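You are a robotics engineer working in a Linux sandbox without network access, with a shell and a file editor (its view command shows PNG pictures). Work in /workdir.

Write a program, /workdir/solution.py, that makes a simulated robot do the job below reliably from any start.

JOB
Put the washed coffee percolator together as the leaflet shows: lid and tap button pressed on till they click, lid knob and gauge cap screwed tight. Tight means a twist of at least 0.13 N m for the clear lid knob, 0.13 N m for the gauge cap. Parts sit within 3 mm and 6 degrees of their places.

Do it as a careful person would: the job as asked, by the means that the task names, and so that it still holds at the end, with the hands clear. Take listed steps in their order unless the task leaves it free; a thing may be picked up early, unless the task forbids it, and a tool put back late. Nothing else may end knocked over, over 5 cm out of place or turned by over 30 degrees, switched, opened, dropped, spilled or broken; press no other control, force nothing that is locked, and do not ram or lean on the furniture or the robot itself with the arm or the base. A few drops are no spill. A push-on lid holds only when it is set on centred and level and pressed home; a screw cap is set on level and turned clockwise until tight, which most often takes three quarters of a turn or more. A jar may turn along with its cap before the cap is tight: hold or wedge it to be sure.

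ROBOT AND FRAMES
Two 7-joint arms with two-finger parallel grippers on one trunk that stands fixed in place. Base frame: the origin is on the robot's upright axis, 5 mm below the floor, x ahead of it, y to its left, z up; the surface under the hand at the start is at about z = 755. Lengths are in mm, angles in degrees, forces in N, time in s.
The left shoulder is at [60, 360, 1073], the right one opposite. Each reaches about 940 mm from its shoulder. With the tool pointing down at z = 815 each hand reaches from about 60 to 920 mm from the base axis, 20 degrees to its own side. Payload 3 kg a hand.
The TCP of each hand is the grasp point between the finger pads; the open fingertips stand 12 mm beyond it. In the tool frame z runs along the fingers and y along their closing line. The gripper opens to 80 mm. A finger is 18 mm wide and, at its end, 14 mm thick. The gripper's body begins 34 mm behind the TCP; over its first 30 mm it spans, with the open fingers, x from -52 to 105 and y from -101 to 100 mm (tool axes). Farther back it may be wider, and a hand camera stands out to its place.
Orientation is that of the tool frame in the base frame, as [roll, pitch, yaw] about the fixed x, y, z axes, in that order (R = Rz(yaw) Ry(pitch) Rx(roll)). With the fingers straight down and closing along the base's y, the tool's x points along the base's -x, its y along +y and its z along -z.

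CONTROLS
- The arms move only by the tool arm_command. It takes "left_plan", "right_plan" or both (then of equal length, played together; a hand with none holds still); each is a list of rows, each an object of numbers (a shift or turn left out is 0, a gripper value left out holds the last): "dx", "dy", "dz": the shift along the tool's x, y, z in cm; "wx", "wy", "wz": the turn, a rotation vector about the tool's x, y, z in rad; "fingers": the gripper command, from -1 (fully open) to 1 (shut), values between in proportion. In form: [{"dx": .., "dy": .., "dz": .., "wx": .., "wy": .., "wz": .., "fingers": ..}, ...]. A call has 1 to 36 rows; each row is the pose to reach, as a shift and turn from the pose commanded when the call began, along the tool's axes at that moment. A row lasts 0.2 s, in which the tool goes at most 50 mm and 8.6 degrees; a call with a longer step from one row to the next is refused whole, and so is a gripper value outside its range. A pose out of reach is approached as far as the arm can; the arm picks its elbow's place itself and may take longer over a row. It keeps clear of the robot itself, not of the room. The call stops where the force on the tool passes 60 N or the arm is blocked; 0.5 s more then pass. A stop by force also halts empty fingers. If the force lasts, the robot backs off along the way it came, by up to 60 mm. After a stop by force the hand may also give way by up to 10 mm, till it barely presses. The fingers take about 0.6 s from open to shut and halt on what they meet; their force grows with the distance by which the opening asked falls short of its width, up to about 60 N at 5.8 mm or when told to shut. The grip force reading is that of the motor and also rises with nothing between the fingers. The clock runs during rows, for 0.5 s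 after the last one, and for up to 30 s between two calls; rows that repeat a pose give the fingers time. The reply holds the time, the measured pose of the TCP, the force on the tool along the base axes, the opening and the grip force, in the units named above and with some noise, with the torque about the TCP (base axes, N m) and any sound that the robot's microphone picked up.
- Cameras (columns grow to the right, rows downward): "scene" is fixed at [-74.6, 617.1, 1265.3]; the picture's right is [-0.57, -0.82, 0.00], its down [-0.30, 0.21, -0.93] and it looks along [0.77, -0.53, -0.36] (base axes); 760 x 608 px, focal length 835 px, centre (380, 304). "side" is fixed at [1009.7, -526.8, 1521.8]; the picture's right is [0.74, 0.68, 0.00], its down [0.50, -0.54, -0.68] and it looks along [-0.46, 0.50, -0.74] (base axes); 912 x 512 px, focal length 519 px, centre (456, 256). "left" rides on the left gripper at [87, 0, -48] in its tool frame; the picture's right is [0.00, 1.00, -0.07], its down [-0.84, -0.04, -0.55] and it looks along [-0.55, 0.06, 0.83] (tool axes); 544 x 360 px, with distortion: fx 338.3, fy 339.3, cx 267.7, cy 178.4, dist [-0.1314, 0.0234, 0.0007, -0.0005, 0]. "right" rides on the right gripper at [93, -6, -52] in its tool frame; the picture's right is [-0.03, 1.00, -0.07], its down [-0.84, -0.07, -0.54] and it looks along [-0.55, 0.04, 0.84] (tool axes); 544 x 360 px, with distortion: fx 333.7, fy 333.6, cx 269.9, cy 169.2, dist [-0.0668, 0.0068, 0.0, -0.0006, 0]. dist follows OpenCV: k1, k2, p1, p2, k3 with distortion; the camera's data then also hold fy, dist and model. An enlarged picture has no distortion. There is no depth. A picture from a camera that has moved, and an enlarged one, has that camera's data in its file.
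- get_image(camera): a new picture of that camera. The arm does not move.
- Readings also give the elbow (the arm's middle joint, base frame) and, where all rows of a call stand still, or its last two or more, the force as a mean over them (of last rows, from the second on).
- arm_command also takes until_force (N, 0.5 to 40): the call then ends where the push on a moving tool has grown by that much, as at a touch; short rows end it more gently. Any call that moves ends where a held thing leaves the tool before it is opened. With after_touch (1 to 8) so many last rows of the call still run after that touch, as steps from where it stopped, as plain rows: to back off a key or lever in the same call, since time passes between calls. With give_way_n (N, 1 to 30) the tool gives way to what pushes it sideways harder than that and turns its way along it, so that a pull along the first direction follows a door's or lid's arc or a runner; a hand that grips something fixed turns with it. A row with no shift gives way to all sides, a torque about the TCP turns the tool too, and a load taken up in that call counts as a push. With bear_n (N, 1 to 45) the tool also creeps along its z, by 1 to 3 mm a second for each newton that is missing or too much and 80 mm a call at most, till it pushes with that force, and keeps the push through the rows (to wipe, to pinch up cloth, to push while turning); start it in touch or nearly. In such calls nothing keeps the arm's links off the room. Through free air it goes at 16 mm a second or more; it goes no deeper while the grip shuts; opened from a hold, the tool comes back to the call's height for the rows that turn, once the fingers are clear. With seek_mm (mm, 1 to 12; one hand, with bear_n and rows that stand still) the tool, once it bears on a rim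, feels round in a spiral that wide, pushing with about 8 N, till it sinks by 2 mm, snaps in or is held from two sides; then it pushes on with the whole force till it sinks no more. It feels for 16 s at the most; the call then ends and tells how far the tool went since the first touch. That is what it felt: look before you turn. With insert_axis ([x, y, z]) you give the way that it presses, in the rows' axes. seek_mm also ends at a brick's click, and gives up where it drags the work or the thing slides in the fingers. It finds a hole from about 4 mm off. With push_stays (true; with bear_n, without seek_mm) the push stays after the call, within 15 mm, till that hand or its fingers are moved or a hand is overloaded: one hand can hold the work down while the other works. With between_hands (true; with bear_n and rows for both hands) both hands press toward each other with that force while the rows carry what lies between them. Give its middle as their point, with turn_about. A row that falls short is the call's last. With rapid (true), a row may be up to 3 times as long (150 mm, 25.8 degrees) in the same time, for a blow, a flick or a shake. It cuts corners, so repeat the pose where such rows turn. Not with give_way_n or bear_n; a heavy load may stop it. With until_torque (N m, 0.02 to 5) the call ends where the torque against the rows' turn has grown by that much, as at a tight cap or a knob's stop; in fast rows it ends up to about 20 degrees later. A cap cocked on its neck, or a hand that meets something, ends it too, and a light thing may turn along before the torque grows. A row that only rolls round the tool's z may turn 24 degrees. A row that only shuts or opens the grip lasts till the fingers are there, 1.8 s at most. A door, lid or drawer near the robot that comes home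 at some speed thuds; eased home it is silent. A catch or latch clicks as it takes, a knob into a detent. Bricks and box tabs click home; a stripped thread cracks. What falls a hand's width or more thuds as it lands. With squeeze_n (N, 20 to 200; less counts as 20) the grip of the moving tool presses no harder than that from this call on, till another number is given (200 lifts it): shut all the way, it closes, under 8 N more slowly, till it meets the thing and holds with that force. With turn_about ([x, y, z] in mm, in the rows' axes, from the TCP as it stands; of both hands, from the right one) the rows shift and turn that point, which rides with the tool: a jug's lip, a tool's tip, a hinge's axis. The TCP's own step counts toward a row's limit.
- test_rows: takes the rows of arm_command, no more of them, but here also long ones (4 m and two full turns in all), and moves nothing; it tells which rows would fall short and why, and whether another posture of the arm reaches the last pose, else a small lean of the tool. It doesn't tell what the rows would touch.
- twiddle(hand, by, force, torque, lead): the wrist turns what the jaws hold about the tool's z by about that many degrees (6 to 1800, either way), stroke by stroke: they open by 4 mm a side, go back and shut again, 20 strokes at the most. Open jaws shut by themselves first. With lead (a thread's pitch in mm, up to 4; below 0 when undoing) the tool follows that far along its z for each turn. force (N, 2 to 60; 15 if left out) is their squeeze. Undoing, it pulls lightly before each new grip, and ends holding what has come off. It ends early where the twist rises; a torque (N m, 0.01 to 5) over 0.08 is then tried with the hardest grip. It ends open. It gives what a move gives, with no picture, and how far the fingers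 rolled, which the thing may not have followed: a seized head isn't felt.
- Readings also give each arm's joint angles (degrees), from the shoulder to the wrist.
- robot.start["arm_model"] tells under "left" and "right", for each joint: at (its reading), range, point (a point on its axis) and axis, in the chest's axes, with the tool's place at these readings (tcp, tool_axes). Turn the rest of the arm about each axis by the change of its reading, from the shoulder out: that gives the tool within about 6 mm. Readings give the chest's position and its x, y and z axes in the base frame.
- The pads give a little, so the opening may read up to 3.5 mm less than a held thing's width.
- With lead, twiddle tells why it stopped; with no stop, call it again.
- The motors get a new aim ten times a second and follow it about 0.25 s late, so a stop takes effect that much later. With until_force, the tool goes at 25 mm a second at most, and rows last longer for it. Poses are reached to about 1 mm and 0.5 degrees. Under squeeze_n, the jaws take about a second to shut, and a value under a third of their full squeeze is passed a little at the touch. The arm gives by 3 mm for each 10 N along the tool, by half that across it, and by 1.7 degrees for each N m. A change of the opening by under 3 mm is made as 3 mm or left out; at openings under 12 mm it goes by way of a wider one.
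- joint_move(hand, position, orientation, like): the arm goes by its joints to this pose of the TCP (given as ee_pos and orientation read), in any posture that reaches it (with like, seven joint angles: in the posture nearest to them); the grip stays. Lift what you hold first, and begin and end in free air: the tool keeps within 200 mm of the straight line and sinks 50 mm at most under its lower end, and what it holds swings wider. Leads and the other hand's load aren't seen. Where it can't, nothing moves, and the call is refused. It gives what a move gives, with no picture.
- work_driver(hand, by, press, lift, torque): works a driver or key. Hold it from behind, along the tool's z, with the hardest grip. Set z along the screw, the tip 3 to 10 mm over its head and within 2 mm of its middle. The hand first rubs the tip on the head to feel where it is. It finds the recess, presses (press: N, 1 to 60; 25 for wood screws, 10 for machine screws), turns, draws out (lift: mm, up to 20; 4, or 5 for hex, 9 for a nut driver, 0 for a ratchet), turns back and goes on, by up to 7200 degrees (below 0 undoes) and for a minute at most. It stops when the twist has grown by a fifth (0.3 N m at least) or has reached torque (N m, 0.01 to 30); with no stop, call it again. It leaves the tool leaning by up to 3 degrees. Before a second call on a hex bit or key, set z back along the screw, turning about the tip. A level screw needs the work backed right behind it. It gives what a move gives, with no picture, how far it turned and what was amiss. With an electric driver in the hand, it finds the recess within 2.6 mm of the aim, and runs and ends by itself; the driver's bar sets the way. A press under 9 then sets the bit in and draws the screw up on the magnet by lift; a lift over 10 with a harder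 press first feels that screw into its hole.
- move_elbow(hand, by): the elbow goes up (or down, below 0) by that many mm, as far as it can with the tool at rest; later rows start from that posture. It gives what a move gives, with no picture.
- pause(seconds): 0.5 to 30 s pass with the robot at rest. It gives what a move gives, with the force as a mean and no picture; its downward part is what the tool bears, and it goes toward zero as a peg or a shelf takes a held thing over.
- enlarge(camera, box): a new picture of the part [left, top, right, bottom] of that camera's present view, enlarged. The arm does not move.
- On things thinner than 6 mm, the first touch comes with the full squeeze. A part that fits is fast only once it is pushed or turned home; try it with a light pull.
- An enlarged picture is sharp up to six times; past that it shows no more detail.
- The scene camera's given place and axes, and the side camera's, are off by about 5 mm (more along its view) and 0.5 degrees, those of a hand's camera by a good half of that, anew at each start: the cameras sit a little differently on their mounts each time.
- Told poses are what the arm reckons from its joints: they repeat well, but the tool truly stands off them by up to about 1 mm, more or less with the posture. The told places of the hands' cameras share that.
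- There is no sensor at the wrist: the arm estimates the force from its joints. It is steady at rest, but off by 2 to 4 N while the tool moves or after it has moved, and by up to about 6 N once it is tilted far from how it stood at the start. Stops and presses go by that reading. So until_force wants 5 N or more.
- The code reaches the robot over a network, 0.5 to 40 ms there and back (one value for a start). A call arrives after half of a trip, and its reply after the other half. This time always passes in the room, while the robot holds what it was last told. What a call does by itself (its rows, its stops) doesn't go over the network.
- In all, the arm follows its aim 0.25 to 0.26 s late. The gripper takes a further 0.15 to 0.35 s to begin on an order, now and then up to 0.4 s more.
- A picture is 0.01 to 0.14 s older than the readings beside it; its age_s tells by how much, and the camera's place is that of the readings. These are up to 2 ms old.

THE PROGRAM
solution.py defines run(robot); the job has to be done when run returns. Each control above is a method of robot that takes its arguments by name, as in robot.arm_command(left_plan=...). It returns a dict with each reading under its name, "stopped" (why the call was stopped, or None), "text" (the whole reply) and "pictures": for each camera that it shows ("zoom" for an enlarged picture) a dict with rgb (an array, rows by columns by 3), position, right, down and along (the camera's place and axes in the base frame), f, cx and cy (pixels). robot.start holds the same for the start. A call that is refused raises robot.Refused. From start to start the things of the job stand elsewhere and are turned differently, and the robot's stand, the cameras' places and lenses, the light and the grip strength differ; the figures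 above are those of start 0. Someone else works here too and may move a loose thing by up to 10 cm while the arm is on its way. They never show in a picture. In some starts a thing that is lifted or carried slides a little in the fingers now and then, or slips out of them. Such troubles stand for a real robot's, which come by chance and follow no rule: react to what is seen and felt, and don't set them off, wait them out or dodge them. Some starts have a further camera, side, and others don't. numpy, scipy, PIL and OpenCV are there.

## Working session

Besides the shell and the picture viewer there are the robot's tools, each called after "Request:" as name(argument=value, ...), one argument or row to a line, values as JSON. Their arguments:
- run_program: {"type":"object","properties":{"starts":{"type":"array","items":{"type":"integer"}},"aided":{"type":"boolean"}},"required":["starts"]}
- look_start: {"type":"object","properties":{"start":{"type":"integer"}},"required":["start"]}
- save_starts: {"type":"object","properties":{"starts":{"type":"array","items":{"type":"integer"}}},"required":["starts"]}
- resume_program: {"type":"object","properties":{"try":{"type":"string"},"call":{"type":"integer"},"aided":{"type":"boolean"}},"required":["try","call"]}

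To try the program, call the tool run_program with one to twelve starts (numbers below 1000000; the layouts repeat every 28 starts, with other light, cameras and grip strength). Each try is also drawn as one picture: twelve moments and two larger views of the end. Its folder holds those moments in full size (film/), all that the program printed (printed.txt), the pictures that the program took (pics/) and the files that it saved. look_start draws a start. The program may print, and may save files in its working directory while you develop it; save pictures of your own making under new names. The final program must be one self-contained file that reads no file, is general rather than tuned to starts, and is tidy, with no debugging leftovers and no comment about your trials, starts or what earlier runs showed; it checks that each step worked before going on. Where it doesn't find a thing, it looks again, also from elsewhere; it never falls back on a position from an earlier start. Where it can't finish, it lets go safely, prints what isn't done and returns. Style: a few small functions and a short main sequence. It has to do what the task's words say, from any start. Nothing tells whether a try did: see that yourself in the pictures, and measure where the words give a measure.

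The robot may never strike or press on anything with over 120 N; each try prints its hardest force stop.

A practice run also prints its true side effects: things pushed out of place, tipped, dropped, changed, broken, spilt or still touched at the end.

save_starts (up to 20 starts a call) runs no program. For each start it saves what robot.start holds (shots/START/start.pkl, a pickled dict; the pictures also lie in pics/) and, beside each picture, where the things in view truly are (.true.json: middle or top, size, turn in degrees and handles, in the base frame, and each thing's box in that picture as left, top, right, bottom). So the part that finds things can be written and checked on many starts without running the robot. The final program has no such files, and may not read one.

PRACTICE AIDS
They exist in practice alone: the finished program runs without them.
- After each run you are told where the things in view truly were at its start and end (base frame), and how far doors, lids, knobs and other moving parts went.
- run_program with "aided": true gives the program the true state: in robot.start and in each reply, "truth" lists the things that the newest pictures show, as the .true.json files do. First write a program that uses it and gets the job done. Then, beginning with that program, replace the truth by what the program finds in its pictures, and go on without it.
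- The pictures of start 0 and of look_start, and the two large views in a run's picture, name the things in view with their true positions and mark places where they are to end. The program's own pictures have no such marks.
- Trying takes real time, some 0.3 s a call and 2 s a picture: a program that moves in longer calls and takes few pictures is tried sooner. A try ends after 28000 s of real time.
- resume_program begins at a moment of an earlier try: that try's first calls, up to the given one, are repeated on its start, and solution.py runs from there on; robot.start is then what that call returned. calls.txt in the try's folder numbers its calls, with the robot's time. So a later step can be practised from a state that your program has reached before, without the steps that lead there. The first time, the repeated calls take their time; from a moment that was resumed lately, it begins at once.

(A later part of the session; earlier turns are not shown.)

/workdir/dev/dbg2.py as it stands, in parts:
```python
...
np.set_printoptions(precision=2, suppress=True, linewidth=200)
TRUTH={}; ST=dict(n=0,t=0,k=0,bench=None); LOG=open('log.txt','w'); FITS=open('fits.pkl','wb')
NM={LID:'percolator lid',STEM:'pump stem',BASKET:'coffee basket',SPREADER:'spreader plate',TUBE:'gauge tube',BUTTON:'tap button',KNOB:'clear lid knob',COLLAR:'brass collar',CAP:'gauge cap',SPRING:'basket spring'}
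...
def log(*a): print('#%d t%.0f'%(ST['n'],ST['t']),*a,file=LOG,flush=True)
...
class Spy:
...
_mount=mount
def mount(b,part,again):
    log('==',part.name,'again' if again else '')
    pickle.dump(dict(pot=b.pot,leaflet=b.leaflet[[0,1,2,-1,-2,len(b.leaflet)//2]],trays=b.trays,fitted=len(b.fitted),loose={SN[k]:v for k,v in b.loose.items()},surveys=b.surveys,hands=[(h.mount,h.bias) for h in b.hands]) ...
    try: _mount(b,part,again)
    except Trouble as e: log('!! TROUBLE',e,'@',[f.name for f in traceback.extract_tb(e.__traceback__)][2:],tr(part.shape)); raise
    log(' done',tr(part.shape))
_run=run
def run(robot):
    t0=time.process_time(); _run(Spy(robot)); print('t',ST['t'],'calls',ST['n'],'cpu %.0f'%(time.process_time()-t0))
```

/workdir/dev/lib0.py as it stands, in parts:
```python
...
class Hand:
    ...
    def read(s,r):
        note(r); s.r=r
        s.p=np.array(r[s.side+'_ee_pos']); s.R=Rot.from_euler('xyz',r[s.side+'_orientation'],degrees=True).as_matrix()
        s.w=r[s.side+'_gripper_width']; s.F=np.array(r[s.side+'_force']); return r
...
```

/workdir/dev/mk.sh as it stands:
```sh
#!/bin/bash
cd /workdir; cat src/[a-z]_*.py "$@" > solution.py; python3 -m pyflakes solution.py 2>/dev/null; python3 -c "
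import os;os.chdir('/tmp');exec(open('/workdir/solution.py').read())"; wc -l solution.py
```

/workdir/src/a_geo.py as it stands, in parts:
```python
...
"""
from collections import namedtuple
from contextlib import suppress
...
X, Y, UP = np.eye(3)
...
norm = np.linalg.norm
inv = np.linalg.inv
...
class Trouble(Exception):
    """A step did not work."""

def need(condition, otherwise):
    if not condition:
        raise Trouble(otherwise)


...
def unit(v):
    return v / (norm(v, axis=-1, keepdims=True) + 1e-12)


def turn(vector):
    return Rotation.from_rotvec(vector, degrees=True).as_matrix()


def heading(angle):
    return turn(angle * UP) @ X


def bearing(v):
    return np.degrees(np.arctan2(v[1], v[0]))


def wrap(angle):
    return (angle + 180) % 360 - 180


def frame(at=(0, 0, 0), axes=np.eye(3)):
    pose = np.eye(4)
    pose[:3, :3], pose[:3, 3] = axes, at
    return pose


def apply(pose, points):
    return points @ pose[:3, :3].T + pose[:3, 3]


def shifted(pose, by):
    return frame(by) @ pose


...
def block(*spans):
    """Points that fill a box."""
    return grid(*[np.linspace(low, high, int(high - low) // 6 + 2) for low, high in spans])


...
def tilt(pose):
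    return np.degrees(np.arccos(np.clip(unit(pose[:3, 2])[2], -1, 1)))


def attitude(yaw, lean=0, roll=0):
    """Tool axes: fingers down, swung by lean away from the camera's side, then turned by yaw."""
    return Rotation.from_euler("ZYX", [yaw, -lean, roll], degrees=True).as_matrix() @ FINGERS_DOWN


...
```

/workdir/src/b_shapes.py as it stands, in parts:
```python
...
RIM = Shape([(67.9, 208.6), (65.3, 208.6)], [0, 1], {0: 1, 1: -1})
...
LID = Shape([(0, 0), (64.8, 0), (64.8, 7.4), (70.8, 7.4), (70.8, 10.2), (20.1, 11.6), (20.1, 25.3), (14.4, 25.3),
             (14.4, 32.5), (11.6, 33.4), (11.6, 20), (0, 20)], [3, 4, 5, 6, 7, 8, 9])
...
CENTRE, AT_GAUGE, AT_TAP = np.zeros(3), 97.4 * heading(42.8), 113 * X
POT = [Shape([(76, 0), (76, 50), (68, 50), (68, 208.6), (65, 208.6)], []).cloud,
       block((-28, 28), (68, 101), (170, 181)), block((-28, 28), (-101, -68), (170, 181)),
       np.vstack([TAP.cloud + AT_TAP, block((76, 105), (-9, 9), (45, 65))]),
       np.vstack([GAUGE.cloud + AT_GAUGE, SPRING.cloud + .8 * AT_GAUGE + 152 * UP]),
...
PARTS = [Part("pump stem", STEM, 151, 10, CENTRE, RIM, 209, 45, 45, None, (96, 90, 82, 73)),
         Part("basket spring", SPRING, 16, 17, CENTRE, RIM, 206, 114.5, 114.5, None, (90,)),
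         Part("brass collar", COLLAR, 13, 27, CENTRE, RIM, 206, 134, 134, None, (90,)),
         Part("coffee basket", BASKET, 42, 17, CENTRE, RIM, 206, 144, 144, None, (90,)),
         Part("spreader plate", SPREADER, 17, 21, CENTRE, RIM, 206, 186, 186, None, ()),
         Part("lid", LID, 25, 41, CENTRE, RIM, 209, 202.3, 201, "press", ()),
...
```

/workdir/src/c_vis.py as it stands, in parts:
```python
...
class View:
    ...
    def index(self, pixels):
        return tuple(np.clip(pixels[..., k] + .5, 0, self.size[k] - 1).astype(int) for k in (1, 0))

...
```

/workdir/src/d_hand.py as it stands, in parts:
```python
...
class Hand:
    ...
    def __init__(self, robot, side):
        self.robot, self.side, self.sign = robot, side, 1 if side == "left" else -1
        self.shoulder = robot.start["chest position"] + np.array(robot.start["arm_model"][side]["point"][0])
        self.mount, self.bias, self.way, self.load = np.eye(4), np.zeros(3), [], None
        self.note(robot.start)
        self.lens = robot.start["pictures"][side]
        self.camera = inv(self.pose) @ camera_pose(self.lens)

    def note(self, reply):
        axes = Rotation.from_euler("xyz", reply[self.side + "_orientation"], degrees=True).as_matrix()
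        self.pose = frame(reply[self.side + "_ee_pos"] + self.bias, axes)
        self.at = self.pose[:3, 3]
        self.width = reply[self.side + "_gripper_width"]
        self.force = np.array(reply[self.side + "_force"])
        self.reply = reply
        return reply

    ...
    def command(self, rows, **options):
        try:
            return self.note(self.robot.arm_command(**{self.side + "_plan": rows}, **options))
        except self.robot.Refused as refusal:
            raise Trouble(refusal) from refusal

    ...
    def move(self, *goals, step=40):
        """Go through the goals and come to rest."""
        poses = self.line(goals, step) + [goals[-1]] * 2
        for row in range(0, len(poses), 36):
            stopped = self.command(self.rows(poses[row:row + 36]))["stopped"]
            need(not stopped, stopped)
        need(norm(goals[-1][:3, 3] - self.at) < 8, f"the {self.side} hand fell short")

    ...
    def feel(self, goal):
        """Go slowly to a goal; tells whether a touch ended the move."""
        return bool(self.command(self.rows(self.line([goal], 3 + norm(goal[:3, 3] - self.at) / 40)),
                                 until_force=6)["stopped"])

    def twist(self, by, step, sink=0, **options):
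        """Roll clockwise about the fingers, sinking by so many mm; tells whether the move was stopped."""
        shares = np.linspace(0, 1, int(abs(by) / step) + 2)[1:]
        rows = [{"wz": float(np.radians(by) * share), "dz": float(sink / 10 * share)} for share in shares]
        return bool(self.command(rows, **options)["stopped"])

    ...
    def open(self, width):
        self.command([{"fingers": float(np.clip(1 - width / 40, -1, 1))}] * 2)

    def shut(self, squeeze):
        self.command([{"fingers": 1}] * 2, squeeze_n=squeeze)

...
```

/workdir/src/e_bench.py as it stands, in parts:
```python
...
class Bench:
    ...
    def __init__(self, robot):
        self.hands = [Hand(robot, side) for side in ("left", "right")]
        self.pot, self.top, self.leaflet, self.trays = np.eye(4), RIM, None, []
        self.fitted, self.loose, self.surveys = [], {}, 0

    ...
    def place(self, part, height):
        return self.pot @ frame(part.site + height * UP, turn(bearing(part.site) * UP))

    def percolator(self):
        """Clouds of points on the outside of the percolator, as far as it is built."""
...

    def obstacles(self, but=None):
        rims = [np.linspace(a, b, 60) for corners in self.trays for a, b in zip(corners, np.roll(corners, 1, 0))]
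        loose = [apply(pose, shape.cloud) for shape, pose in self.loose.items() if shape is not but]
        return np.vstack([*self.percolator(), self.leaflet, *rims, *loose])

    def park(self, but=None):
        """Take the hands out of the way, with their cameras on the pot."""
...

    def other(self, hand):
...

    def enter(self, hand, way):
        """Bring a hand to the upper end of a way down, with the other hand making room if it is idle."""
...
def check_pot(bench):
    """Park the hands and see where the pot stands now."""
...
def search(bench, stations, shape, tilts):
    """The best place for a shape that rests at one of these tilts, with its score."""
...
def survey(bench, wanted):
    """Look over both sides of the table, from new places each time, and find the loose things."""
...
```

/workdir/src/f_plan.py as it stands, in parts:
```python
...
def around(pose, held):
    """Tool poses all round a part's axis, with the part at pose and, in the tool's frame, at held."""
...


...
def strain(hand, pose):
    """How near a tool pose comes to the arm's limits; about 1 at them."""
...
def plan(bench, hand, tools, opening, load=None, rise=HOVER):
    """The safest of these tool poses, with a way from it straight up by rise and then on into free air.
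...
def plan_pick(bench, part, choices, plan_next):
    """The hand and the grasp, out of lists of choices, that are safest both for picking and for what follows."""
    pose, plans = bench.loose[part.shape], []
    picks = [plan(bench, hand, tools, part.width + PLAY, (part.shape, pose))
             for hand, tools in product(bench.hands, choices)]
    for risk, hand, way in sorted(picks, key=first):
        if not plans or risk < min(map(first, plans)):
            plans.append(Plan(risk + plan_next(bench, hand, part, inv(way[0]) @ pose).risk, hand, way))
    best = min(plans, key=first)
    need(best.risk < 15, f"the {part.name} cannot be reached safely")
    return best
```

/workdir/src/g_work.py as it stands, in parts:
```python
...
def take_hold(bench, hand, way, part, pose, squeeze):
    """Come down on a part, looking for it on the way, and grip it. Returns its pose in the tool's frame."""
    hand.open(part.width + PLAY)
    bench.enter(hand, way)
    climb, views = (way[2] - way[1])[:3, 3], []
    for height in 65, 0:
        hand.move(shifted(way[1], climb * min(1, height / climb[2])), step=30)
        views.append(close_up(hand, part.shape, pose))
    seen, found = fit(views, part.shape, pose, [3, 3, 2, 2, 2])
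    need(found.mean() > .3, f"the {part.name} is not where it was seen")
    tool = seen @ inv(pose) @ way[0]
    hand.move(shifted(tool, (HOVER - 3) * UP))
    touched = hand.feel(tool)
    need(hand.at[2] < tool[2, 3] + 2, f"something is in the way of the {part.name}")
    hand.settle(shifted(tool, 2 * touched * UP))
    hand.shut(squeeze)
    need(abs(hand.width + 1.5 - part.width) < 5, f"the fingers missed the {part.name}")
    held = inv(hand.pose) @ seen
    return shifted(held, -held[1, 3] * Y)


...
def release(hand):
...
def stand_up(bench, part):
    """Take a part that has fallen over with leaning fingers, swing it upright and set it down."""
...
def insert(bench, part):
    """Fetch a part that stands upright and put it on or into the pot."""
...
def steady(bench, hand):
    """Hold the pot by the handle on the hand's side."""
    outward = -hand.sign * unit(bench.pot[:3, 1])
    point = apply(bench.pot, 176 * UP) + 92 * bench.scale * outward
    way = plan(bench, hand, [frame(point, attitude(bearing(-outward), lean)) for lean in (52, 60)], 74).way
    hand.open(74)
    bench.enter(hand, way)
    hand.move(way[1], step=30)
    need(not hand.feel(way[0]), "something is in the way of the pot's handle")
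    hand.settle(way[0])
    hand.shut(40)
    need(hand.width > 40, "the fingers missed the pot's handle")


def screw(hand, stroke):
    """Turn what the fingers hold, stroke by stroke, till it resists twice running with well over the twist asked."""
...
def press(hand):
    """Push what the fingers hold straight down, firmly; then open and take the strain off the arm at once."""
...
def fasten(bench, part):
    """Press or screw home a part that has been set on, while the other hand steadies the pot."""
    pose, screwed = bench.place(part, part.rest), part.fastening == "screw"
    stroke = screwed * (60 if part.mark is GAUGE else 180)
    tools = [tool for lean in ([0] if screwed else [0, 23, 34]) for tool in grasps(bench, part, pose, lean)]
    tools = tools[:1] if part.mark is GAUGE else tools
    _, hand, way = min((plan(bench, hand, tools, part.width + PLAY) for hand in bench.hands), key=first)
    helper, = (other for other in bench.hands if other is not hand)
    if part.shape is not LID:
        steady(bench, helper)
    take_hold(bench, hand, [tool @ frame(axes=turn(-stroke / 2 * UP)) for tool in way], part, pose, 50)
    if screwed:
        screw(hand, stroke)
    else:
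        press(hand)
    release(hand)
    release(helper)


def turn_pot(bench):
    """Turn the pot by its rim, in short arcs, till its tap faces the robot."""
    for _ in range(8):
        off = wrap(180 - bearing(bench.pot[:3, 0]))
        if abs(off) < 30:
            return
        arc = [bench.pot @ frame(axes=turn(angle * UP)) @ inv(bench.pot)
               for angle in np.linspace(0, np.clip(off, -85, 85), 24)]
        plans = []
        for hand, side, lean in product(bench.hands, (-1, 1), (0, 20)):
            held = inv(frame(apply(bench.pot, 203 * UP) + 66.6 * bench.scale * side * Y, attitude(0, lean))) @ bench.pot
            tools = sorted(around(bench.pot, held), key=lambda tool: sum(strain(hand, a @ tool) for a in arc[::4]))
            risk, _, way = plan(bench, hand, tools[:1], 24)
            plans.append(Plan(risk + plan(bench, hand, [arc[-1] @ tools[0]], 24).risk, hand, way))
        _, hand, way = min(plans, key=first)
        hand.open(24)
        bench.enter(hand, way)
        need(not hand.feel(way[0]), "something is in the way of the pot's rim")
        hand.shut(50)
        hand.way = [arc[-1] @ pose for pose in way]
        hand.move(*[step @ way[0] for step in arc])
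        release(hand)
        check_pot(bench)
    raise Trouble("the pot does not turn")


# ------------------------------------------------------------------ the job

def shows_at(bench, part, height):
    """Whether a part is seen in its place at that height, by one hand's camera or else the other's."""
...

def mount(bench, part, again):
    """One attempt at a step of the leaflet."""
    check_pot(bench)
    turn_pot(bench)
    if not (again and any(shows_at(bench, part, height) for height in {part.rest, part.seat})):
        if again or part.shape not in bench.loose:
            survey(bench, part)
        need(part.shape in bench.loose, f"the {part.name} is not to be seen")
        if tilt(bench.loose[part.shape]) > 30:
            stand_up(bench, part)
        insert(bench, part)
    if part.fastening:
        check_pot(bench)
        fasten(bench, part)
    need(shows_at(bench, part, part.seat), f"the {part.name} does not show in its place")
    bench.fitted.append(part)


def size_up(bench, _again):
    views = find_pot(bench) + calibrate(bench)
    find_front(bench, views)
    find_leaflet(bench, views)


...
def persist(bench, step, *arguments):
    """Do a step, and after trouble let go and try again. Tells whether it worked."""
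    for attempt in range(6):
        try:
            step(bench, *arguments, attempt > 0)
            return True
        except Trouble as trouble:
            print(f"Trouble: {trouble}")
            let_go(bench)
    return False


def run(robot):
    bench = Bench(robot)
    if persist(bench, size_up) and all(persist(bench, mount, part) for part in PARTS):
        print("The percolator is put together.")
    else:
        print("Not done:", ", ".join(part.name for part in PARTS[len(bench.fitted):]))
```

View /tmp/fv.png

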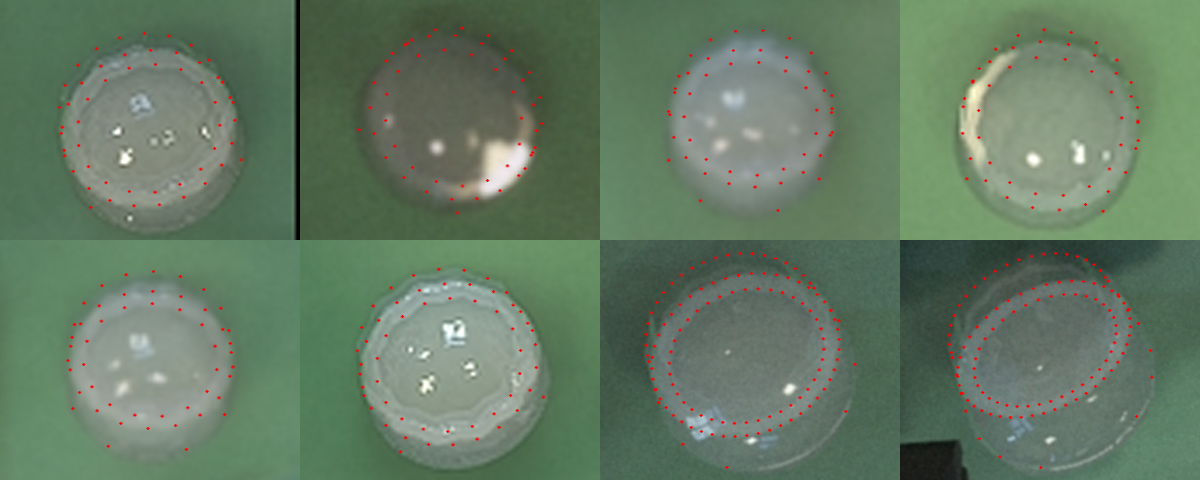

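```bash
cd /workdir; python3 - <<'E'
import sys; sys.path.insert(0,'dev'); from sub import sub
sub('b','''POT = [Shape''','''AT_HANDLES = [92 * heading(97.3 * side) + 177 * UP for side in (-1, 1)]
POT = [Shape''')
sub('b',"       block((-28, 28), (68, 101), (170, 181)), block((-28, 28), (-101, -68), (170, 181)),\n","       *[block((68, 100), (-28, 28), (171, 182)) @ turn(-bearing(handle) * UP) for handle in AT_HANDLES],\n")
sub('g','''    outward = -hand.sign * unit(bench.pot[:3, 1])
    point = apply(bench.pot, 176 * UP) + 92 * bench.scale * outward
    way = plan(bench, hand, [frame(point, attitude(bearing(-outward), lean)) for lean in (52, 60)], 74).way
''','''    point = apply(bench.pot, AT_HANDLES[bench.hands.index(hand)])
    tools = [frame(point, attitude(bearing(bench.pot[:3, 3] - point), lean)) for lean in (52, 60)]
    way = plan(bench, hand, tools, 74).way
''')
sub('d',"np.zeros(3), [], None\n","np.zeros(3), [], None\n        self.sounds = []\n")
sub('d',"        self.reply = reply\n","        self.sounds.append(str(reply.get(\"heard\")))\n        self.reply = reply\n")
sub('d','''tells whether the move was stopped."""''','''tells whether a torque ended the move."""''')
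sub('d','''return bool(self.command(rows, **options)["stopped"])''','''return "torque" in str(self.command(rows, **options)["stopped"])''')
sub('e',"self.fitted, self.loose, self.surveys = [], {}, 0","self.fitted, self.brought, self.loose, self.surveys = [], None, {}, 0")
sub('g','''    bench.enter(hand, way)
    for nudge''','''    bench.enter(hand, way)
    bench.brought, hand.sounds, bench.other(hand).sounds = part, [], []
    for nudge''')
sub('g','''    helper, = (other for other in bench.hands if other is not hand)
    if part.shape is not LID:
        steady(bench, helper)
    take_hold(bench, hand, [tool @ frame(axes=turn(-stroke / 2 * UP)) for tool in way], part, pose, 50)
    if screwed:
        screw(hand, stroke)
    else:
        press(hand)
    release(hand)
    release(helper)
''','''    helper = bench.other(hand)
    if part.shape is not LID:
        steady(bench, helper)
    bench.brought = None
    take_hold(bench, hand, [tool @ frame(axes=turn(-stroke / 2 * UP)) for tool in way], part, pose, 50)
    bench.brought = part
    if screwed:
        screw(hand, stroke)
    else:
        press(hand)
    release(hand)
    release(helper)
    need(screwed or re.search("snap|click", " ".join(hand.sounds + helper.sounds)), f"the {part.name} did not click")
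''')
sub('a',"from collections import","import re\nfrom collections import")
s=open('src/g_work.py').read()
a=s.index('def turn_pot'); b=s.index('# ------------------------------------------------------------------ the job')
s=s[:a]+'''def drag_pot(bench, angle, shift):
    """Take the open pot by its rim, and turn and shift it on the table."""
    path = [shifted(bench.pot @ frame(axes=turn(share * angle * UP)), share * shift) @ inv(bench.pot)
            for share in np.linspace(0, 1, 24)]
    plans = []
    for hand, side, lean in product(bench.hands, (-1, 1), (0, 20)):
        held = inv(frame(apply(bench.pot, 203 * UP) + 66.6 * bench.scale * side * Y, attitude(0, lean))) @ bench.pot
        for tool in sorted(around(bench.pot, held), key=lambda tool: sum(strain(hand, p @ tool) for p in path))[:3]:
            start, end = (plan(bench, hand, [step @ tool], 24) for step in (path[0], shifted(path[-1], -shift)))
            plans.append((start.risk + end.risk + max(strain(hand, p @ tool) for p in path), hand, start.way, end.way))
    _, hand, way, way_back = min(plans, key=first)
    hand.open(24)
    bench.enter(hand, way)
    hand.move(way[1])
    need(not hand.feel(way[0]), "something is in the way of the pot's rim")
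    hand.shut(50)
    hand.way = [shifted(pose, shift) for pose in way_back]
    hand.move(*[step @ way[0] for step in path])
    bench.pot = path[-1] @ bench.pot
    release(hand)
    check_pot(bench)


def face_pot(bench):
    """Turn the open pot, in short arcs, till its tap faces the robot."""
    for _ in range(6):
        off = wrap(180 - bearing(bench.pot[:3, 0]))
        if abs(off) > 30 and bench.top is RIM:
            drag_pot(bench, np.clip(off, -85, 85), CENTRE)


def clear_way(bench, part):
    """Drag the open pot away from a part that lies too near it, to where there is most room."""
    at = bench.loose[part.shape][:3, 3]
    if bench.top is RIM and bench.trays and norm(at - bench.pot[:3, 3]) < 200:
        front = np.vstack(bench.trays)[:, 0].min()
        others = KDTree(bench.surroundings())
        shifts = [length * heading(angle) for length in (40, 70, 100) for angle in range(0, 360, 15)]

        def room(shift):
            moved = bench.pot[:3, 3] + shift
            gap = min(others.query(np.vstack(bench.percolator())[::5] + shift)[0].min(), moved[0] - front - 40)
            return norm(moved - at) + 10 * min(gap, 15)

        drag_pot(bench, 0, max(shifts, key=room))


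'''+s[b:]
a=s.index('def mount'); b=s.index('def size_up')
s=s[:a]+'''def fetch(bench, part, attempt):
    """Find a part and bring it to its place."""
    if attempt or part.shape not in bench.loose:
        survey(bench, part)
    face_pot(bench)
    need(part.shape in bench.loose, f"the {part.name} is not to be seen")
    try:
        if tilt(bench.loose[part.shape]) > 30:
            stand_up(bench, part)
        insert(bench, part)
    except Cramped:
        clear_way(bench, part)
        raise


def mount(bench, part, attempt):
    """One attempt at a step of the leaflet."""
    check_pot(bench)
    perhaps_there = bench.brought is part or attempt % 3 == 2
    if not (perhaps_there and any(shows_at(bench, part, height) for height in {part.rest, part.seat})):
        fetch(bench, part, attempt)
    if part.fastening:
        check_pot(bench)
        fasten(bench, part)
    need(shows_at(bench, part, part.seat), f"the {part.name} does not show in its place")
    bench.fitted.append(part)


'''+s[b:]
s=s.replace("def size_up(bench, _again):","def size_up(bench, _attempt):").replace("attempt > 0)","attempt)").replace("for attempt in range(6):","for attempt in range(8):")
open('src/g_work.py','w').write(s)
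sub('e','''    def obstacles(self, but=None):
''','''    def surroundings(self, but=None):
        """Points on the leaflet, the trays' rims and the loose parts."""
''')
sub('e',"np.vstack([*self.percolator(), self.leaflet, *rims, *loose])\n","np.vstack([self.leaflet, *rims, *loose])\n\n    def obstacles(self, but=None):\n        return np.vstack([*self.percolator(), self.surroundings(but)])\n")
sub('a','''def need(condition, otherwise):
    if not condition:
        raise Trouble(otherwise)''','''class Cramped(Trouble):
    """There is no room for the hand."""


def need(condition, otherwise, kind=Trouble):
    if not condition:
        raise kind(otherwise)''')
sub('f','cannot be reached safely")','cannot be reached safely", Cramped)')
sub('g','''        print("Not done:", ", ".join(part.name for part in PARTS[len(bench.fitted):]))
''','''        print("Not done:", ", ".join(part.name for part in PARTS[len(bench.fitted):]))
    with suppress(Trouble):
        bench.park()
''')
E
sed -i 's/^def mount(b,part,again):/def mount(b,part,again):\n    if again>=MAXA: raise SystemExit("too many attempts")/; s/^TRUTH={};/MAXA=4; TRUTH={};/' dev/dbg2.py
python3 - <<'E'
s=open('/workdir/dev/dbg2.py').read()
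s=s.replace('''    t0=time.process_time(); _run(Spy(robot)); print''','''    t0=time.process_time()
    try: _run(Spy(robot))
    except SystemExit as e: print(e)
    print''')
open('/workdir/dev/dbg2.py','w').write(s)
E
dev/mk.sh dev/dbg2.py
```

```text
1160 solution.py
```

Request:
run_program(
  starts=[0,2,24,20],
  aided=true,
)

```text
start 0: the program ran to its end; ended at 938 s after 635 calls; force stops 0; side effects: none; picture: runs/019_start0/film.png
truly, at the start (base frame, mm): coffee percolator middle [643.0, 19.0, 856.0], turned -103.0 degrees; pump stem middle [598.0, 340.0, 838.0], turned 171.0 degrees; basket spring middle [502.0, 253.0, 770.0], turned 120.0 degrees; brass collar middle [724.0, 253.0, 765.0], turned -82.0 degrees; coffee basket middle [626.0, 245.0, 781.0], turned -14.0 degrees; spreader plate middle [755.0, 350.0, 769.0], turned -16.0 degrees; gauge tube middle [666.0, -297.0, 823.0], turned 17.0 degrees; percolator lid middle [775.0, -223.0, 776.0], turned -179.0 degrees; clear lid knob middle [641.0, -216.0, 774.0], turned -79.0 degrees; gauge cap middle [596.0, -239.0, 773.0], turned -122.0 degrees; tap button middle [632.0, -287.0, 771.0], turned 14.0 degrees; green parts tray middle [718.0, -239.0, 767.0], turned -73.0 degrees; green parts tray middle [634.0, 311.0, 763.0], turned -87.0 degrees; coffee percolator leaflet middle [883.0, 41.0, 1042.0], turned -84.0 degrees; mash mill crank middle [1055.0, 150.0, 1070.0], turned to -0.0 degrees (shut 0.0, open 360.0)
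truly, at the end (base frame, mm): coffee percolator middle [642.0, 19.0, 856.0], turned -104.0 degrees; pump stem middle [664.0, 14.0, 876.0], turned 139.0 degrees; brass collar middle [664.0, 14.0, 888.0], turned -143.0 degrees; coffee basket middle [664.0, 14.0, 914.0], turned -33.0 degrees; spreader plate middle [664.0, 14.0, 943.0], turned -53.0 degrees; gauge tube middle [584.0, -32.0, 877.0], turned 22.0 degrees; percolator lid middle [665.0, 13.0, 964.0], turned -106.0 degrees; clear lid knob middle [665.0, 13.0, 987.0], turned -3.0 degrees; gauge cap middle [583.0, -32.0, 933.0], turned 63.0 degrees; tap button middle [560.0, 39.0, 837.0], turned -125.0 degrees
truly, parts that move: mash mill crank turns from 0 (shut) to 360 (open) degrees: -0 at the start, -0 to -0 on the way, -0 at the end; cheese grater crank turns from 0 (shut) to 360 (open) degrees: -0 at the start, -0 to -0 on the way, -0 at the end
Trouble: stopped in row 7 (left hand): the held thing left the tool; the commanded pose is now the measured one
Trouble: the lid knob is not where it was seen
The percolator is put together.
t 938.2 calls 635 cpu 109

start 2: the program ran to its end; ended at 962 s after 645 calls; force stops 0; side effects: none; picture: runs/019_start2/film.png
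truly, at the start (base frame, mm): coffee percolator middle [730.0, 100.0, 863.0], turned -80.0 degrees; pump stem middle [585.0, 321.0, 843.0], turned 30.0 degrees; basket spring middle [640.0, 284.0, 771.0], turned 126.0 degrees; brass collar middle [753.0, 427.0, 766.0], turned -133.0 degrees; coffee basket middle [719.0, 346.0, 783.0], turned 41.0 degrees; spreader plate middle [834.0, 467.0, 770.0], turned 127.0 degrees; gauge tube middle [744.0, -236.0, 829.0], turned -154.0 degrees; percolator lid middle [854.0, -114.0, 778.0], turned 167.0 degrees; clear lid knob middle [705.0, -127.0, 776.0], turned -15.0 degrees; gauge cap middle [673.0, -243.0, 775.0], turned -174.0 degrees; tap button middle [640.0, -163.0, 773.0], turned -131.0 degrees; green parts tray middle [736.0, 403.0, 763.0], turned -82.0 degrees; coffee percolator leaflet middle [1001.0, 138.0, 1043.0], turned -84.0 degrees; green parts tray middle [796.0, -163.0, 769.0], turned -74.0 degrees
truly, at the end (base frame, mm): coffee percolator middle [731.0, 99.0, 863.0], turned -81.0 degrees; pump stem middle [756.0, 103.0, 884.0], turned 27.0 degrees; basket spring middle [755.0, 104.0, 883.0], turned 158.0 degrees; brass collar middle [756.0, 103.0, 898.0], turned -63.0 degrees; coffee basket middle [757.0, 102.0, 925.0], turned 21.0 degrees; spreader plate middle [757.0, 103.0, 956.0], turned 77.0 degrees; gauge tube middle [695.0, 24.0, 885.0], turned -176.0 degrees; percolator lid middle [757.0, 103.0, 979.0], turned -176.0 degrees; clear lid knob middle [757.0, 103.0, 1003.0], turned -75.0 degrees; gauge cap middle [695.0, 24.0, 945.0], turned 95.0 degrees; tap button middle [643.0, 84.0, 843.0], turned -151.0 degrees
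truly, parts that move: mash mill crank turns from 0 (shut) to 360 (open) degrees: -0 at the start, -0 to -0 on the way, -0 at the end; cheese grater crank turns from 0 (shut) to 360 (open) degrees: -0 at the start, -0 to -0 on the way, -0 at the end
Trouble: something is in the way of the basket spring
The percolator is put together.
t 962.0 calls 645 cpu 107

start 24: the program ran to its end; ended at 381 s after 243 calls; force stops 0; side effects: none; picture: runs/019_start24/film.png
truly, at the start (base frame, mm): coffee percolator middle [661.0, -27.0, 849.0], turned 178.0 degrees; pump stem middle [703.0, 278.0, 830.0], turned -41.0 degrees; basket spring middle [705.0, 131.0, 759.0], turned -95.0 degrees; brass collar middle [879.0, 169.0, 755.0], turned 75.0 degrees; coffee basket middle [780.0, 186.0, 771.0], turned -46.0 degrees; spreader plate middle [872.0, 288.0, 758.0], turned -89.0 degrees; gauge tube middle [678.0, -325.0, 816.0], turned -171.0 degrees; percolator lid middle [776.0, -283.0, 766.0], turned -55.0 degrees; clear lid knob middle [660.0, -227.0, 764.0], turned -53.0 degrees; gauge cap middle [583.0, -314.0, 763.0], turned 105.0 degrees; tap button middle [597.0, -230.0, 761.0], turned 43.0 degrees; green parts tray middle [719.0, -278.0, 757.0], turned -95.0 degrees; green parts tray middle [796.0, 223.0, 752.0], turned -94.0 degrees; coffee percolator leaflet middle [994.0, -45.0, 1032.0], turned -97.0 degrees
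truly, at the end (base frame, mm): coffee percolator middle [636.0, -46.0, 849.0], turned -99.0 degrees; pump stem middle [661.0, -50.0, 870.0], turned -50.0 degrees; basket spring middle [661.0, -49.0, 869.0], turned -73.0 degrees; brass collar middle [910.0, 126.0, 755.0], turned 73.0 degrees; coffee basket middle [780.0, 186.0, 771.0], turned -46.0 degrees; spreader plate middle [872.0, 288.0, 758.0], turned -89.0 degrees; gauge tube middle [678.0, -325.0, 816.0], turned -171.0 degrees; percolator lid middle [776.0, -283.0, 766.0], turned -55.0 degrees; clear lid knob middle [660.0, -227.0, 764.0], turned -53.0 degrees; gauge cap middle [583.0, -314.0, 763.0], turned 105.0 degrees; tap button middle [597.0, -230.0, 761.0], turned 43.0 degrees
truly, parts that move: mash mill crank turns from 0 (shut) to 360 (open) degrees: -0 at the start, -0 to -0 on the way, -0 at the end
Trouble: the fingers missed the brass collar
Trouble: the brass collar cannot be reached safely
Trouble: the brass collar cannot be reached safely
Trouble: the brass collar cannot be reached safely
too many attempts
t 380.5 calls 243 cpu 164

start 20: the program ran to its end; ended at 382 s after 238 calls; force stops 0; side effects: perk base hangs over the edge; picture: runs/019_start20/film.png
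truly, at the start (base frame, mm): coffee percolator middle [579.0, -131.0, 864.0], turned -109.0 degrees; pump stem middle [586.0, 204.0, 845.0], turned 170.0 degrees; basket spring middle [719.0, -142.0, 767.0], turned 117.0 degrees; brass collar middle [548.0, 145.0, 767.0], turned 156.0 degrees; coffee basket middle [672.0, 92.0, 784.0], turned -138.0 degrees; spreader plate middle [673.0, 225.0, 771.0], turned 76.0 degrees; gauge tube middle [499.0, -460.0, 830.0], turned 20.0 degrees; percolator lid middle [669.0, -415.0, 779.0], turned -47.0 degrees; clear lid knob middle [559.0, -346.0, 777.0], turned 86.0 degrees; gauge cap middle [461.0, -424.0, 776.0], turned 49.0 degrees; tap button middle [481.0, -307.0, 773.0], turned -120.0 degrees; green parts tray middle [676.0, 158.0, 764.0], turned -92.0 degrees; green parts tray middle [601.0, -406.0, 769.0], turned -107.0 degrees; coffee percolator leaflet middle [846.0, -157.0, 1043.0], turned -97.0 degrees
truly, at the end (base frame, mm): coffee percolator middle [464.0, -127.0, 864.0], turned -109.0 degrees; pump stem middle [489.0, -136.0, 886.0], turned 159.0 degrees; basket spring middle [719.0, -142.0, 767.0], turned 117.0 degrees; brass collar middle [548.0, 145.0, 767.0], turned 156.0 degrees; coffee basket middle [672.0, 92.0, 784.0], turned -138.0 degrees; spreader plate middle [673.0, 225.0, 771.0], turned 76.0 degrees; gauge tube middle [499.0, -460.0, 830.0], turned 20.0 degrees; percolator lid middle [669.0, -415.0, 779.0], turned -47.0 degrees; clear lid knob middle [559.0, -346.0, 777.0], turned 86.0 degrees; gauge cap middle [461.0, -424.0, 776.0], turned 49.0 degrees; tap button middle [481.0, -307.0, 773.0], turned -120.0 degrees
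truly, parts that move: mash mill crank turns from 0 (shut) to 360 (open) degrees: -0 at the start, -0 to -0 on the way, -0 at the end; cheese grater crank turns from 0 (shut) to 360 (open) degrees: -0 at the start, -0 to -0 on the way, -0 at the end
Trouble: stopped in row 3 (left hand): the held thing left the tool; the commanded pose is now the measured one
Trouble: the right hand fell short
Trouble: the right hand fell short
Trouble: the basket spring cannot be reached safely
Trouble: the basket spring cannot be reached safely
too many attempts
t 381.6 calls 238 cpu 183
```

```bash
cd /workdir; cat > dev/lg.sh <<'E'
#!/bin/bash
# lg.sh run from to : compact log between call numbers
awk -v a=${2:-0} -v b=${3:-99999} '{n=substr($1,2)+0} n>=a&&n<=b' /workdir/runs/$1/log.txt | grep -v -e 'fit check_pot' -e " pot \[" | sed -e "s/ t[0-9]* */ /; s/\.0\([],]\)/\1/g; s/[{}',]//g; s/  */ /g; s/\[ /[/g; s/ \]/]/g; s/ yaw [-0-9.]*$//; s/stopped in row \([0-9]*\) ([a-z]* hand): the \(force\|torque\).*/STOP \2]/; s/until_//" | cut -c1-${W:-190}
E
chmod +x dev/lg.sh; dev/lg.sh 019_start2 290 | grep -v -e search -e squeeze
```

```text
#291 fit shows_at LID [0.72] d [-0.86 -1.11 -0.12] at [755.3 104.8 979.1] tilt 0.0 true [755 105 979] tilt 0 z[962 996]
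#291 done true [755 105 979] tilt 0 z[962 996]
#291 == lid knob 
#294 plan_pick left risk 0.97 [704.45 -128.06 779.69] [-62.43 11.46 9.24] up [-64. 0. 286.]
#301 fit take_hold KNOB [0.33 0.3] d [-0.57 -1.05 0.3] at [703.9 -128.8 778.7] tilt 13.8 true [705 -127 776] tilt 0 z[761 791]
#303 left force: 6 [703.9 -129.7 780.1] yaw -62 F [1.2 3.1 0.9] Tz -0.11 w 51.2 
#306 plan_insertion left risk 0.45 [755.63 104.78 1008.7] [-50.66 23.12 0.04] up [0. 0. 52.]
#309 fit see_load KNOB [0.26] d [0.07 -0.13 -1.56] at [755.5 104.8 1037.6] tilt 1.4 true [756 105 1034] tilt 13 z[1014 1053]
#309 load [9.69 0.04 8.4] [-0.56 -0. -0.86]
#310 fit insert COVER [0.65] d [-0.55 -0.22 0.] at [755. 104.7 979.6] tilt 0.0 
#314 left force: 6 [757.8 101.5 1018.8] yaw -51 F [-1.4 2.5 2.4] Tz -0.27 w 37.5 ["STOP force]
#316 fit see_load KNOB [0.27] d [-0.18 -0.16 -1.72] at [753.7 108.1 1041.] tilt 11.4 true [756 106 1033] tilt 9 z[1015 1050]
#316 load [9.74 -0.12 6.53] [-0.57 -0. -0.84]
#317 fit insert COVER [0.66] d [-0.68 -0.3 0.] at [754.9 104.6 979.6] tilt 0.0 
#321 left force: 6 [759.4 100. 1016.4] yaw -50 F [-1.3 3.9 3.3] Tz -0.24 w 37.0 ["STOP force]
#323 fit see_load KNOB [0.28] d [-0.51 -0.09 1.1] at [753.7 106.6 1040.6] tilt 11.9 true [756 104 1033] tilt 4 z[1017 1050]
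#323 load [9.35 -0.15 7.55] [-0.58 -0.01 -0.84]
#324 fit insert COVER [0.66] d [-0.7 -0.32 0.] at [754.9 104.6 979.6] tilt 0.0 
#328 left force: 6 [759.4 100.9 1014.1] yaw -51 F [-0.4 3.9 2.3] Tz -0.33 w 37.0 ["STOP force]
#330 fit see_load KNOB [0.4] d [-0.21 -0.42 8.14] at [755.7 103.2 1033.8] tilt 12.9 true [756 103 1034] tilt 12 z[1014 1054]
#330 load [9.37 -0.73 15.52] [-0.6 0. -0.83]
#331 fit insert COVER [0.61] d [-0.69 -0.11 0.] at [754.9 104.8 979.6] tilt 0.0 
#335 left force: 6 [754.4 106.4 1012.8] yaw -51 F [0.7 0.9 3.3] Tz -0.26 w 37.0 
#345 right force: 6 [781.8 15.4 937.9] yaw 107 F [-1.7 -3.8 1.9] Tz -0.24 w 74.5 
#354 fit take_hold KNOB [0.53 0.52] d [1.59 -0.6 -3.15] at [756.8 104.3 1007.3] tilt 0.3 true [755 104 1010] tilt 0 z[995 1025]
#356 left force: 6 [756.5 104. 1007.7] yaw 24 F [1.2 3 0] Tz 0.06 w 51.9 
#359 left torque: 0.3 [755.2 103.5 1006.3] yaw -156 F [-3.9 3.8 -0.1] Tz -0.06 w 37.7 
#363 left torque: 0.3 [754.9 103.2 1005.2] yaw -155 F [-6.5 2.6 1.1] Tz -0.13 w 37.7 
#367 left torque: 0.3 [755.1 103.3 1003.9] yaw -154 F [-3.7 1 0] Tz -0.1 w 37.7 
#371 left torque: 0.3 [755. 103. 1002.1] yaw -154 F [-3.5 0.6 2.5] Tz -0.06 w 37.5 
#375 left torque: 0.3 [756.7 102.9 1001.6] yaw -23 F [0.7 2.9 0.1] Tz -0.02 w 37.4 [STOP torque]
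#376 left torque: 0.3 [756.7 102.8 1001.5] yaw -33 F [2 2.8 1.1] Tz 0.1 w 37.4 
#380 left torque: 0.3 [756.4 103. 1001.6] yaw 13 F [1.7 1.7 1.3] Tz -0.26 w 37.1 [STOP torque]
#381 left torque: 0.3 [756.5 102.7 1001.4] yaw 3 F [0 2.6 0.6] Tz -0.03 w 37.1 
#385 left torque: 0.3 [756.7 102.7 1001.8] yaw 19 F [1.8 2 0.2] Tz -0.08 w 37.8 [STOP torque]
#386 left torque: 0.3 [756.7 102.5 1001.7] yaw 9 F [1 2.9 -0.5] Tz -0.02 w 37.8 
#390 left torque: 0.3 [756.7 102.5 1002.1] yaw 22 F [0.2 1.1 0.1] Tz -0.05 w 37.7 [STOP torque]
#391 left torque: 0.3 [756.8 102.4 1002.] yaw 19 F [1.7 3.2 0.3] Tz -0.23 w 37.7 [STOP torque]
#398 fit shows_at KNOB [0.42] d [0.13 -0.75 0.29] at [755.4 104.2 1003.6] tilt 0.0 true [757 102 1003] tilt 0 z[988 1018]
#398 done true [757 102 1003] tilt 0 z[988 1018]
#398 == gauge tube 
#401 plan_pick right risk 0.64 [744.06 -235.23 890.91] [44.96 12.1 0.16] up [0. 0. 280.]
#407 fit take_hold TUBE [0.82 0.83] d [0.07 -0.29 0.04] at [744.1 -235.3 829.7] tilt 0.2 true [744 -236 829] tilt 0 z[761 896]
#409 right force: 6 [743.2 -234.9 890.2] yaw 45 F [-0.4 -0.3 2.2] Tz -0.01 w 26.3 
#414 plan_insertion right risk 0.58 [698.46 21.79 951.52] [23.41 12.16 0.26] up [0. 0. 219.]
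#417 fit see_load TUBE [0.76] d [-0.33 -0.43 0.12] at [699.8 22.7 1033.1] tilt 0.1 true [699 22 1032] tilt 0 z[965 1100]
#417 load [26.36 -0.55 125.47] [-0.22 0.01 -1.]
#418 fit insert GAUGE [0.67] d [-0.51 -0.35 0.] at [698.2 22.2 926.8] tilt 0.0 
#421 right force: 6 [696.8 21.4 952.9] yaw 24 F [0.1 -1 6.4] Tz 0.11 w 11.1 
#425 fit shows_at TUBE [0.58] d [-1.14 0.4 -0.64] at [697.6 22.9 885.5] tilt 0.0 true [697 22 885] tilt 0 z[818 953]
#425 done true [697 22 885] tilt 0 z[818 953]
#425 == gauge cap 
#428 plan_pick right risk 0.16 [673.79 -242.32 786.61] [15. -0.39 0.37] up [0. 0. 293.]
#434 fit take_hold CAP [0.77 0.73] d [0.09 -0.19 -1.51] at [673.8 -242.5 775.5] tilt 0.5 true [673 -243 775] tilt 0 z[761 789]
#436 right force: 6 [673.6 -241.8 784.3] yaw 15 F [0.1 0.1 1.7] Tz -0.17 w 41.2 
#441 plan_insertion right risk 0.15 [698.64 21.95 959.11] [68.7 -0.17 0.09] up [-19. 0. 121.]
#444 fit see_load CAP [0.62] d [0.03 -0.22 0.45] at [698.8 20.9 992.1] tilt 0.2 true [699 20 992] tilt 0 z[978 1006]
#444 load [-0.01 -0.23 24.44] [-0. 0. -1.02]
#445 fit insert GAUGE [0.7] d [-0.81 0.03 0.] at [697.8 22. 926.8] tilt 0.0 
#449 right force: 6 [697.8 22.2 962.7] yaw 68 F [0 -0.1 2.7] Tz 0.02 w 26.6 ["STOP force]
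#458 left force: 6 [751.2 195.7 937.5] yaw -86 F [-1.7 4.1 2.3] Tz 0.04 w 73.6 
#465 fit take_hold CAP [0.67 0.64] d [-0.51 0.38 0.4] at [697.9 22.5 952.4] tilt 0.4 true [698 22 952] tilt 0 z[938 966]
#467 right force: 6 [698.5 22.9 961.9] yaw 84 F [0.7 -0.9 2.4] Tz 0.02 w 41.6 
#472 right torque: 0.3 [698.4 22.5 961.8] yaw 24 F [-0.4 -1.4 1.2] Tz -0.17 w 26.9 
#476 right torque: 0.3 [698.9 22.8 961.4] yaw 24 F [1.2 0 1.8] Tz 0.12 w 26.9 
#480 right torque: 0.3 [698.8 22.8 960.9] yaw 24 F [1.1 0.6 2.2] Tz -0.11 w 27.0 
#484 right torque: 0.3 [698.3 22.6 960.5] yaw 35 F [0.9 -0.6 1.7] Tz 0.08 w 27.2 [STOP torque]
#485 right torque: 0.3 [698.4 22.5 960.4] yaw 25 F [-1 -1.2 2] Tz -0.05 w 27.2 
#489 right torque: 0.3 [698.1 22.4 959.8] yaw 24 F [0.2 -0.2 1.7] Tz 0.13 w 27.2 
#493 right torque: 0.3 [697.6 22.6 959.6] yaw 24 F [-4.6 -3.1 1.1] Tz 0.04 w 27.2 
#497 right torque: 0.3 [697.6 22.5 959.4] yaw 25 F [-0.5 0.3 1.8] Tz -0.08 w 27.2 
#501 right torque: 0.3 [697.7 22.8 958.8] yaw 25 F [-5.3 -1.8 1.8] Tz -0.26 w 27.2 
#505 right torque: 0.3 [697.6 22.7 959.1] yaw 25 F [-2.9 -2.4 2.5] Tz -0.01 w 27.0 
#509 right torque: 0.3 [697.6 22.9 958.2] yaw 25 F [-5.3 -1.7 1.7] Tz 0.01 w 27.2 
#513 right torque: 0.3 [697.7 22.5 957.4] yaw 24 F [-4.8 -2.3 1.6] Tz 0.05 w 27.2 
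#517 right torque: 0.3 [697.7 22.7 956.9] yaw 25 F [-3.6 -1.6 1.7] Tz -0.02 w 27.2 
#521 right torque: 0.3 [697.5 22.7 956.9] yaw 25 F [-3.9 -3.2 1.3] Tz 0.03 w 27.2 
#525 right torque: 0.3 [697.5 23. 957.4] yaw 25 F [-1.1 -1.1 1.7] Tz 0.12 w 27.0 [STOP torque]
#526 right torque: 0.3 [697.5 23. 957.3] yaw 15 F [0.3 -1.2 1.7] Tz 0.11 w 27.0 
#530 right torque: 0.3 [697.1 22.6 956.6] yaw 25 F [-4.1 -1.9 1.5] Tz 0.11 w 26.5 
#534 right torque: 0.3 [697.2 22.7 956.] yaw 25 F [-3.7 -1.6 2.4] Tz -0.09 w 26.6 
#538 right torque: 0.3 [697. 22.7 956.4] yaw 25 F [-4.8 -4.3 2.8] Tz -0.12 w 26.5 
#542 right torque: 0.3 [696.8 22.9 955.2] yaw 25 F [-2.6 -1.7 2] Tz -0.08 w 26.5 
#546 right torque: 0.3 [697.3 23. 954.9] yaw 25 F [-0.6 1.4 0.6] Tz -0.09 w 26.5 
#550 right torque: 0.3 [696.8 22.9 954.1] yaw 26 F [-1.4 -2.6 0.9] Tz -0.06 w 26.5 [STOP torque]
#551 right torque: 0.3 [696.6 23.2 954.] yaw 17 F [0 -1.3 1.1] Tz 0.08 w 26.5 
#555 right torque: 0.3 [696.8 22.8 953.9] yaw 79 F [-0.3 -1.1 0.9] Tz 0.08 w 26.7 [STOP torque]
#556 right torque: 0.3 [696.7 22.9 953.8] yaw 70 F [-0.4 -0.5 1.1] Tz 0.15 w 26.7 
#560 right torque: 0.3 [696.4 22.8 953.8] yaw 69 F [0.9 2.1 2.2] Tz 0.12 w 27.2 [STOP torque]
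#561 right torque: 0.3 [696.1 23. 953.8] yaw 60 F [-0.1 -0.1 0.9] Tz 0.33 w 27.2 
#565 right torque: 0.3 [696.2 22.3 954.2] yaw 84 F [-1 0.8 1.4] Tz 0.08 w 26.5 [STOP torque]
#566 right torque: 0.3 [695.9 22.4 954.] yaw 74 F [-0.3 -0.4 1.1] Tz 0.18 w 26.5 
#570 right torque: 0.3 [695.6 23.1 954.2] yaw 69 F [0.3 -0.7 1.2] Tz 0.05 w 27.2 [STOP torque]
#571 right torque: 0.3 [695.4 23.2 954.2] yaw 60 F [0.5 -1.3 0.7] Tz 0.19 w 27.2 
#575 right torque: 0.3 [695.4 23.1 954.] yaw 75 F [1.3 -1.6 2.1] Tz -0.17 w 27.2 [STOP torque]
#576 right torque: 0.3 [695.2 23.2 954.] yaw 69 F [0.3 -0.9 2] Tz -0.13 w 27.2 [STOP torque]
#583 fit shows_at CAP [0.69] d [-2.32 2.48 0.29] at [696.1 24.6 946.] tilt 0.0 true [696 24 945] tilt 0 z[931 959]
#583 done true [696 24 945] tilt 0 z[931 959]
#583 == tap button 
#586 plan_pick right risk 1.04 [639.97 -162.6 780.77] [14.73 23.05 0.72] up [0. 0. 302.]
#592 fit take_hold BUTTON [0.81 0.6] d [-0.16 -0.17 -0.78] at [639.8 -162.7 773.] tilt 0.5 true [640 -163 773] tilt 0 z[761 784]
#594 right force: 6 [639.6 -162.7 779.5] yaw 15 F [1 -1.4 2.4] Tz -0.05 w 39.1 
#599 plan_insertion right risk 0.79 [643.55 84.36 849.02] [-5.53 23.15 0.24] up [-49. 0. 234.]
#603 fit see_load BUTTON [0.64] d [-0.44 -0.03 0.1] at [644. 84.4 879.3] tilt 0.2 true [644 84 879] tilt 0 z[867 890]
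#603 load [6.7 -0.01 16.61] [-0.4 0. -0.94]
#604 fit insert TAP [0.74] d [0.02 -0.08 0.] at [643.5 84.4 813.9] tilt 0.0 
#608 right force: 6 [643.1 84.8 851.5] yaw -5 F [1.6 -1.3 1.8] Tz 0.09 w 25.1 ["STOP force]
#618 right force: 6 [784.3 13.8 936.6] yaw 106 F [-1.3 -3.9 2.7] Tz -0.31 w 74.1 
#628 fit take_hold BUTTON [0.8 0.71] d [-0.37 0.32 -0.49] at [642.9 84.7 845.] tilt 0.6 true [643 85 844] tilt 0 z[833 856]
#630 left force: 6 [643.2 84.1 851.7] yaw -6 F [1.3 2.5 -0.6] Tz -0.32 w 38.6 
#635 left bear_n: 45 [641.5 83.6 849.6] yaw -6 F [-10.8 11.5 44.7] Tz -0.25 w 25.1 [heard: snap]
#644 fit shows_at BUTTON [0.76] d [0.13 -0.1 0.51] at [643.4 84.3 844.1] tilt 0.0 true [643 84 843] tilt 0 z[832 855]
#644 done true [643 84 843] tilt 0 z[832 855]
```

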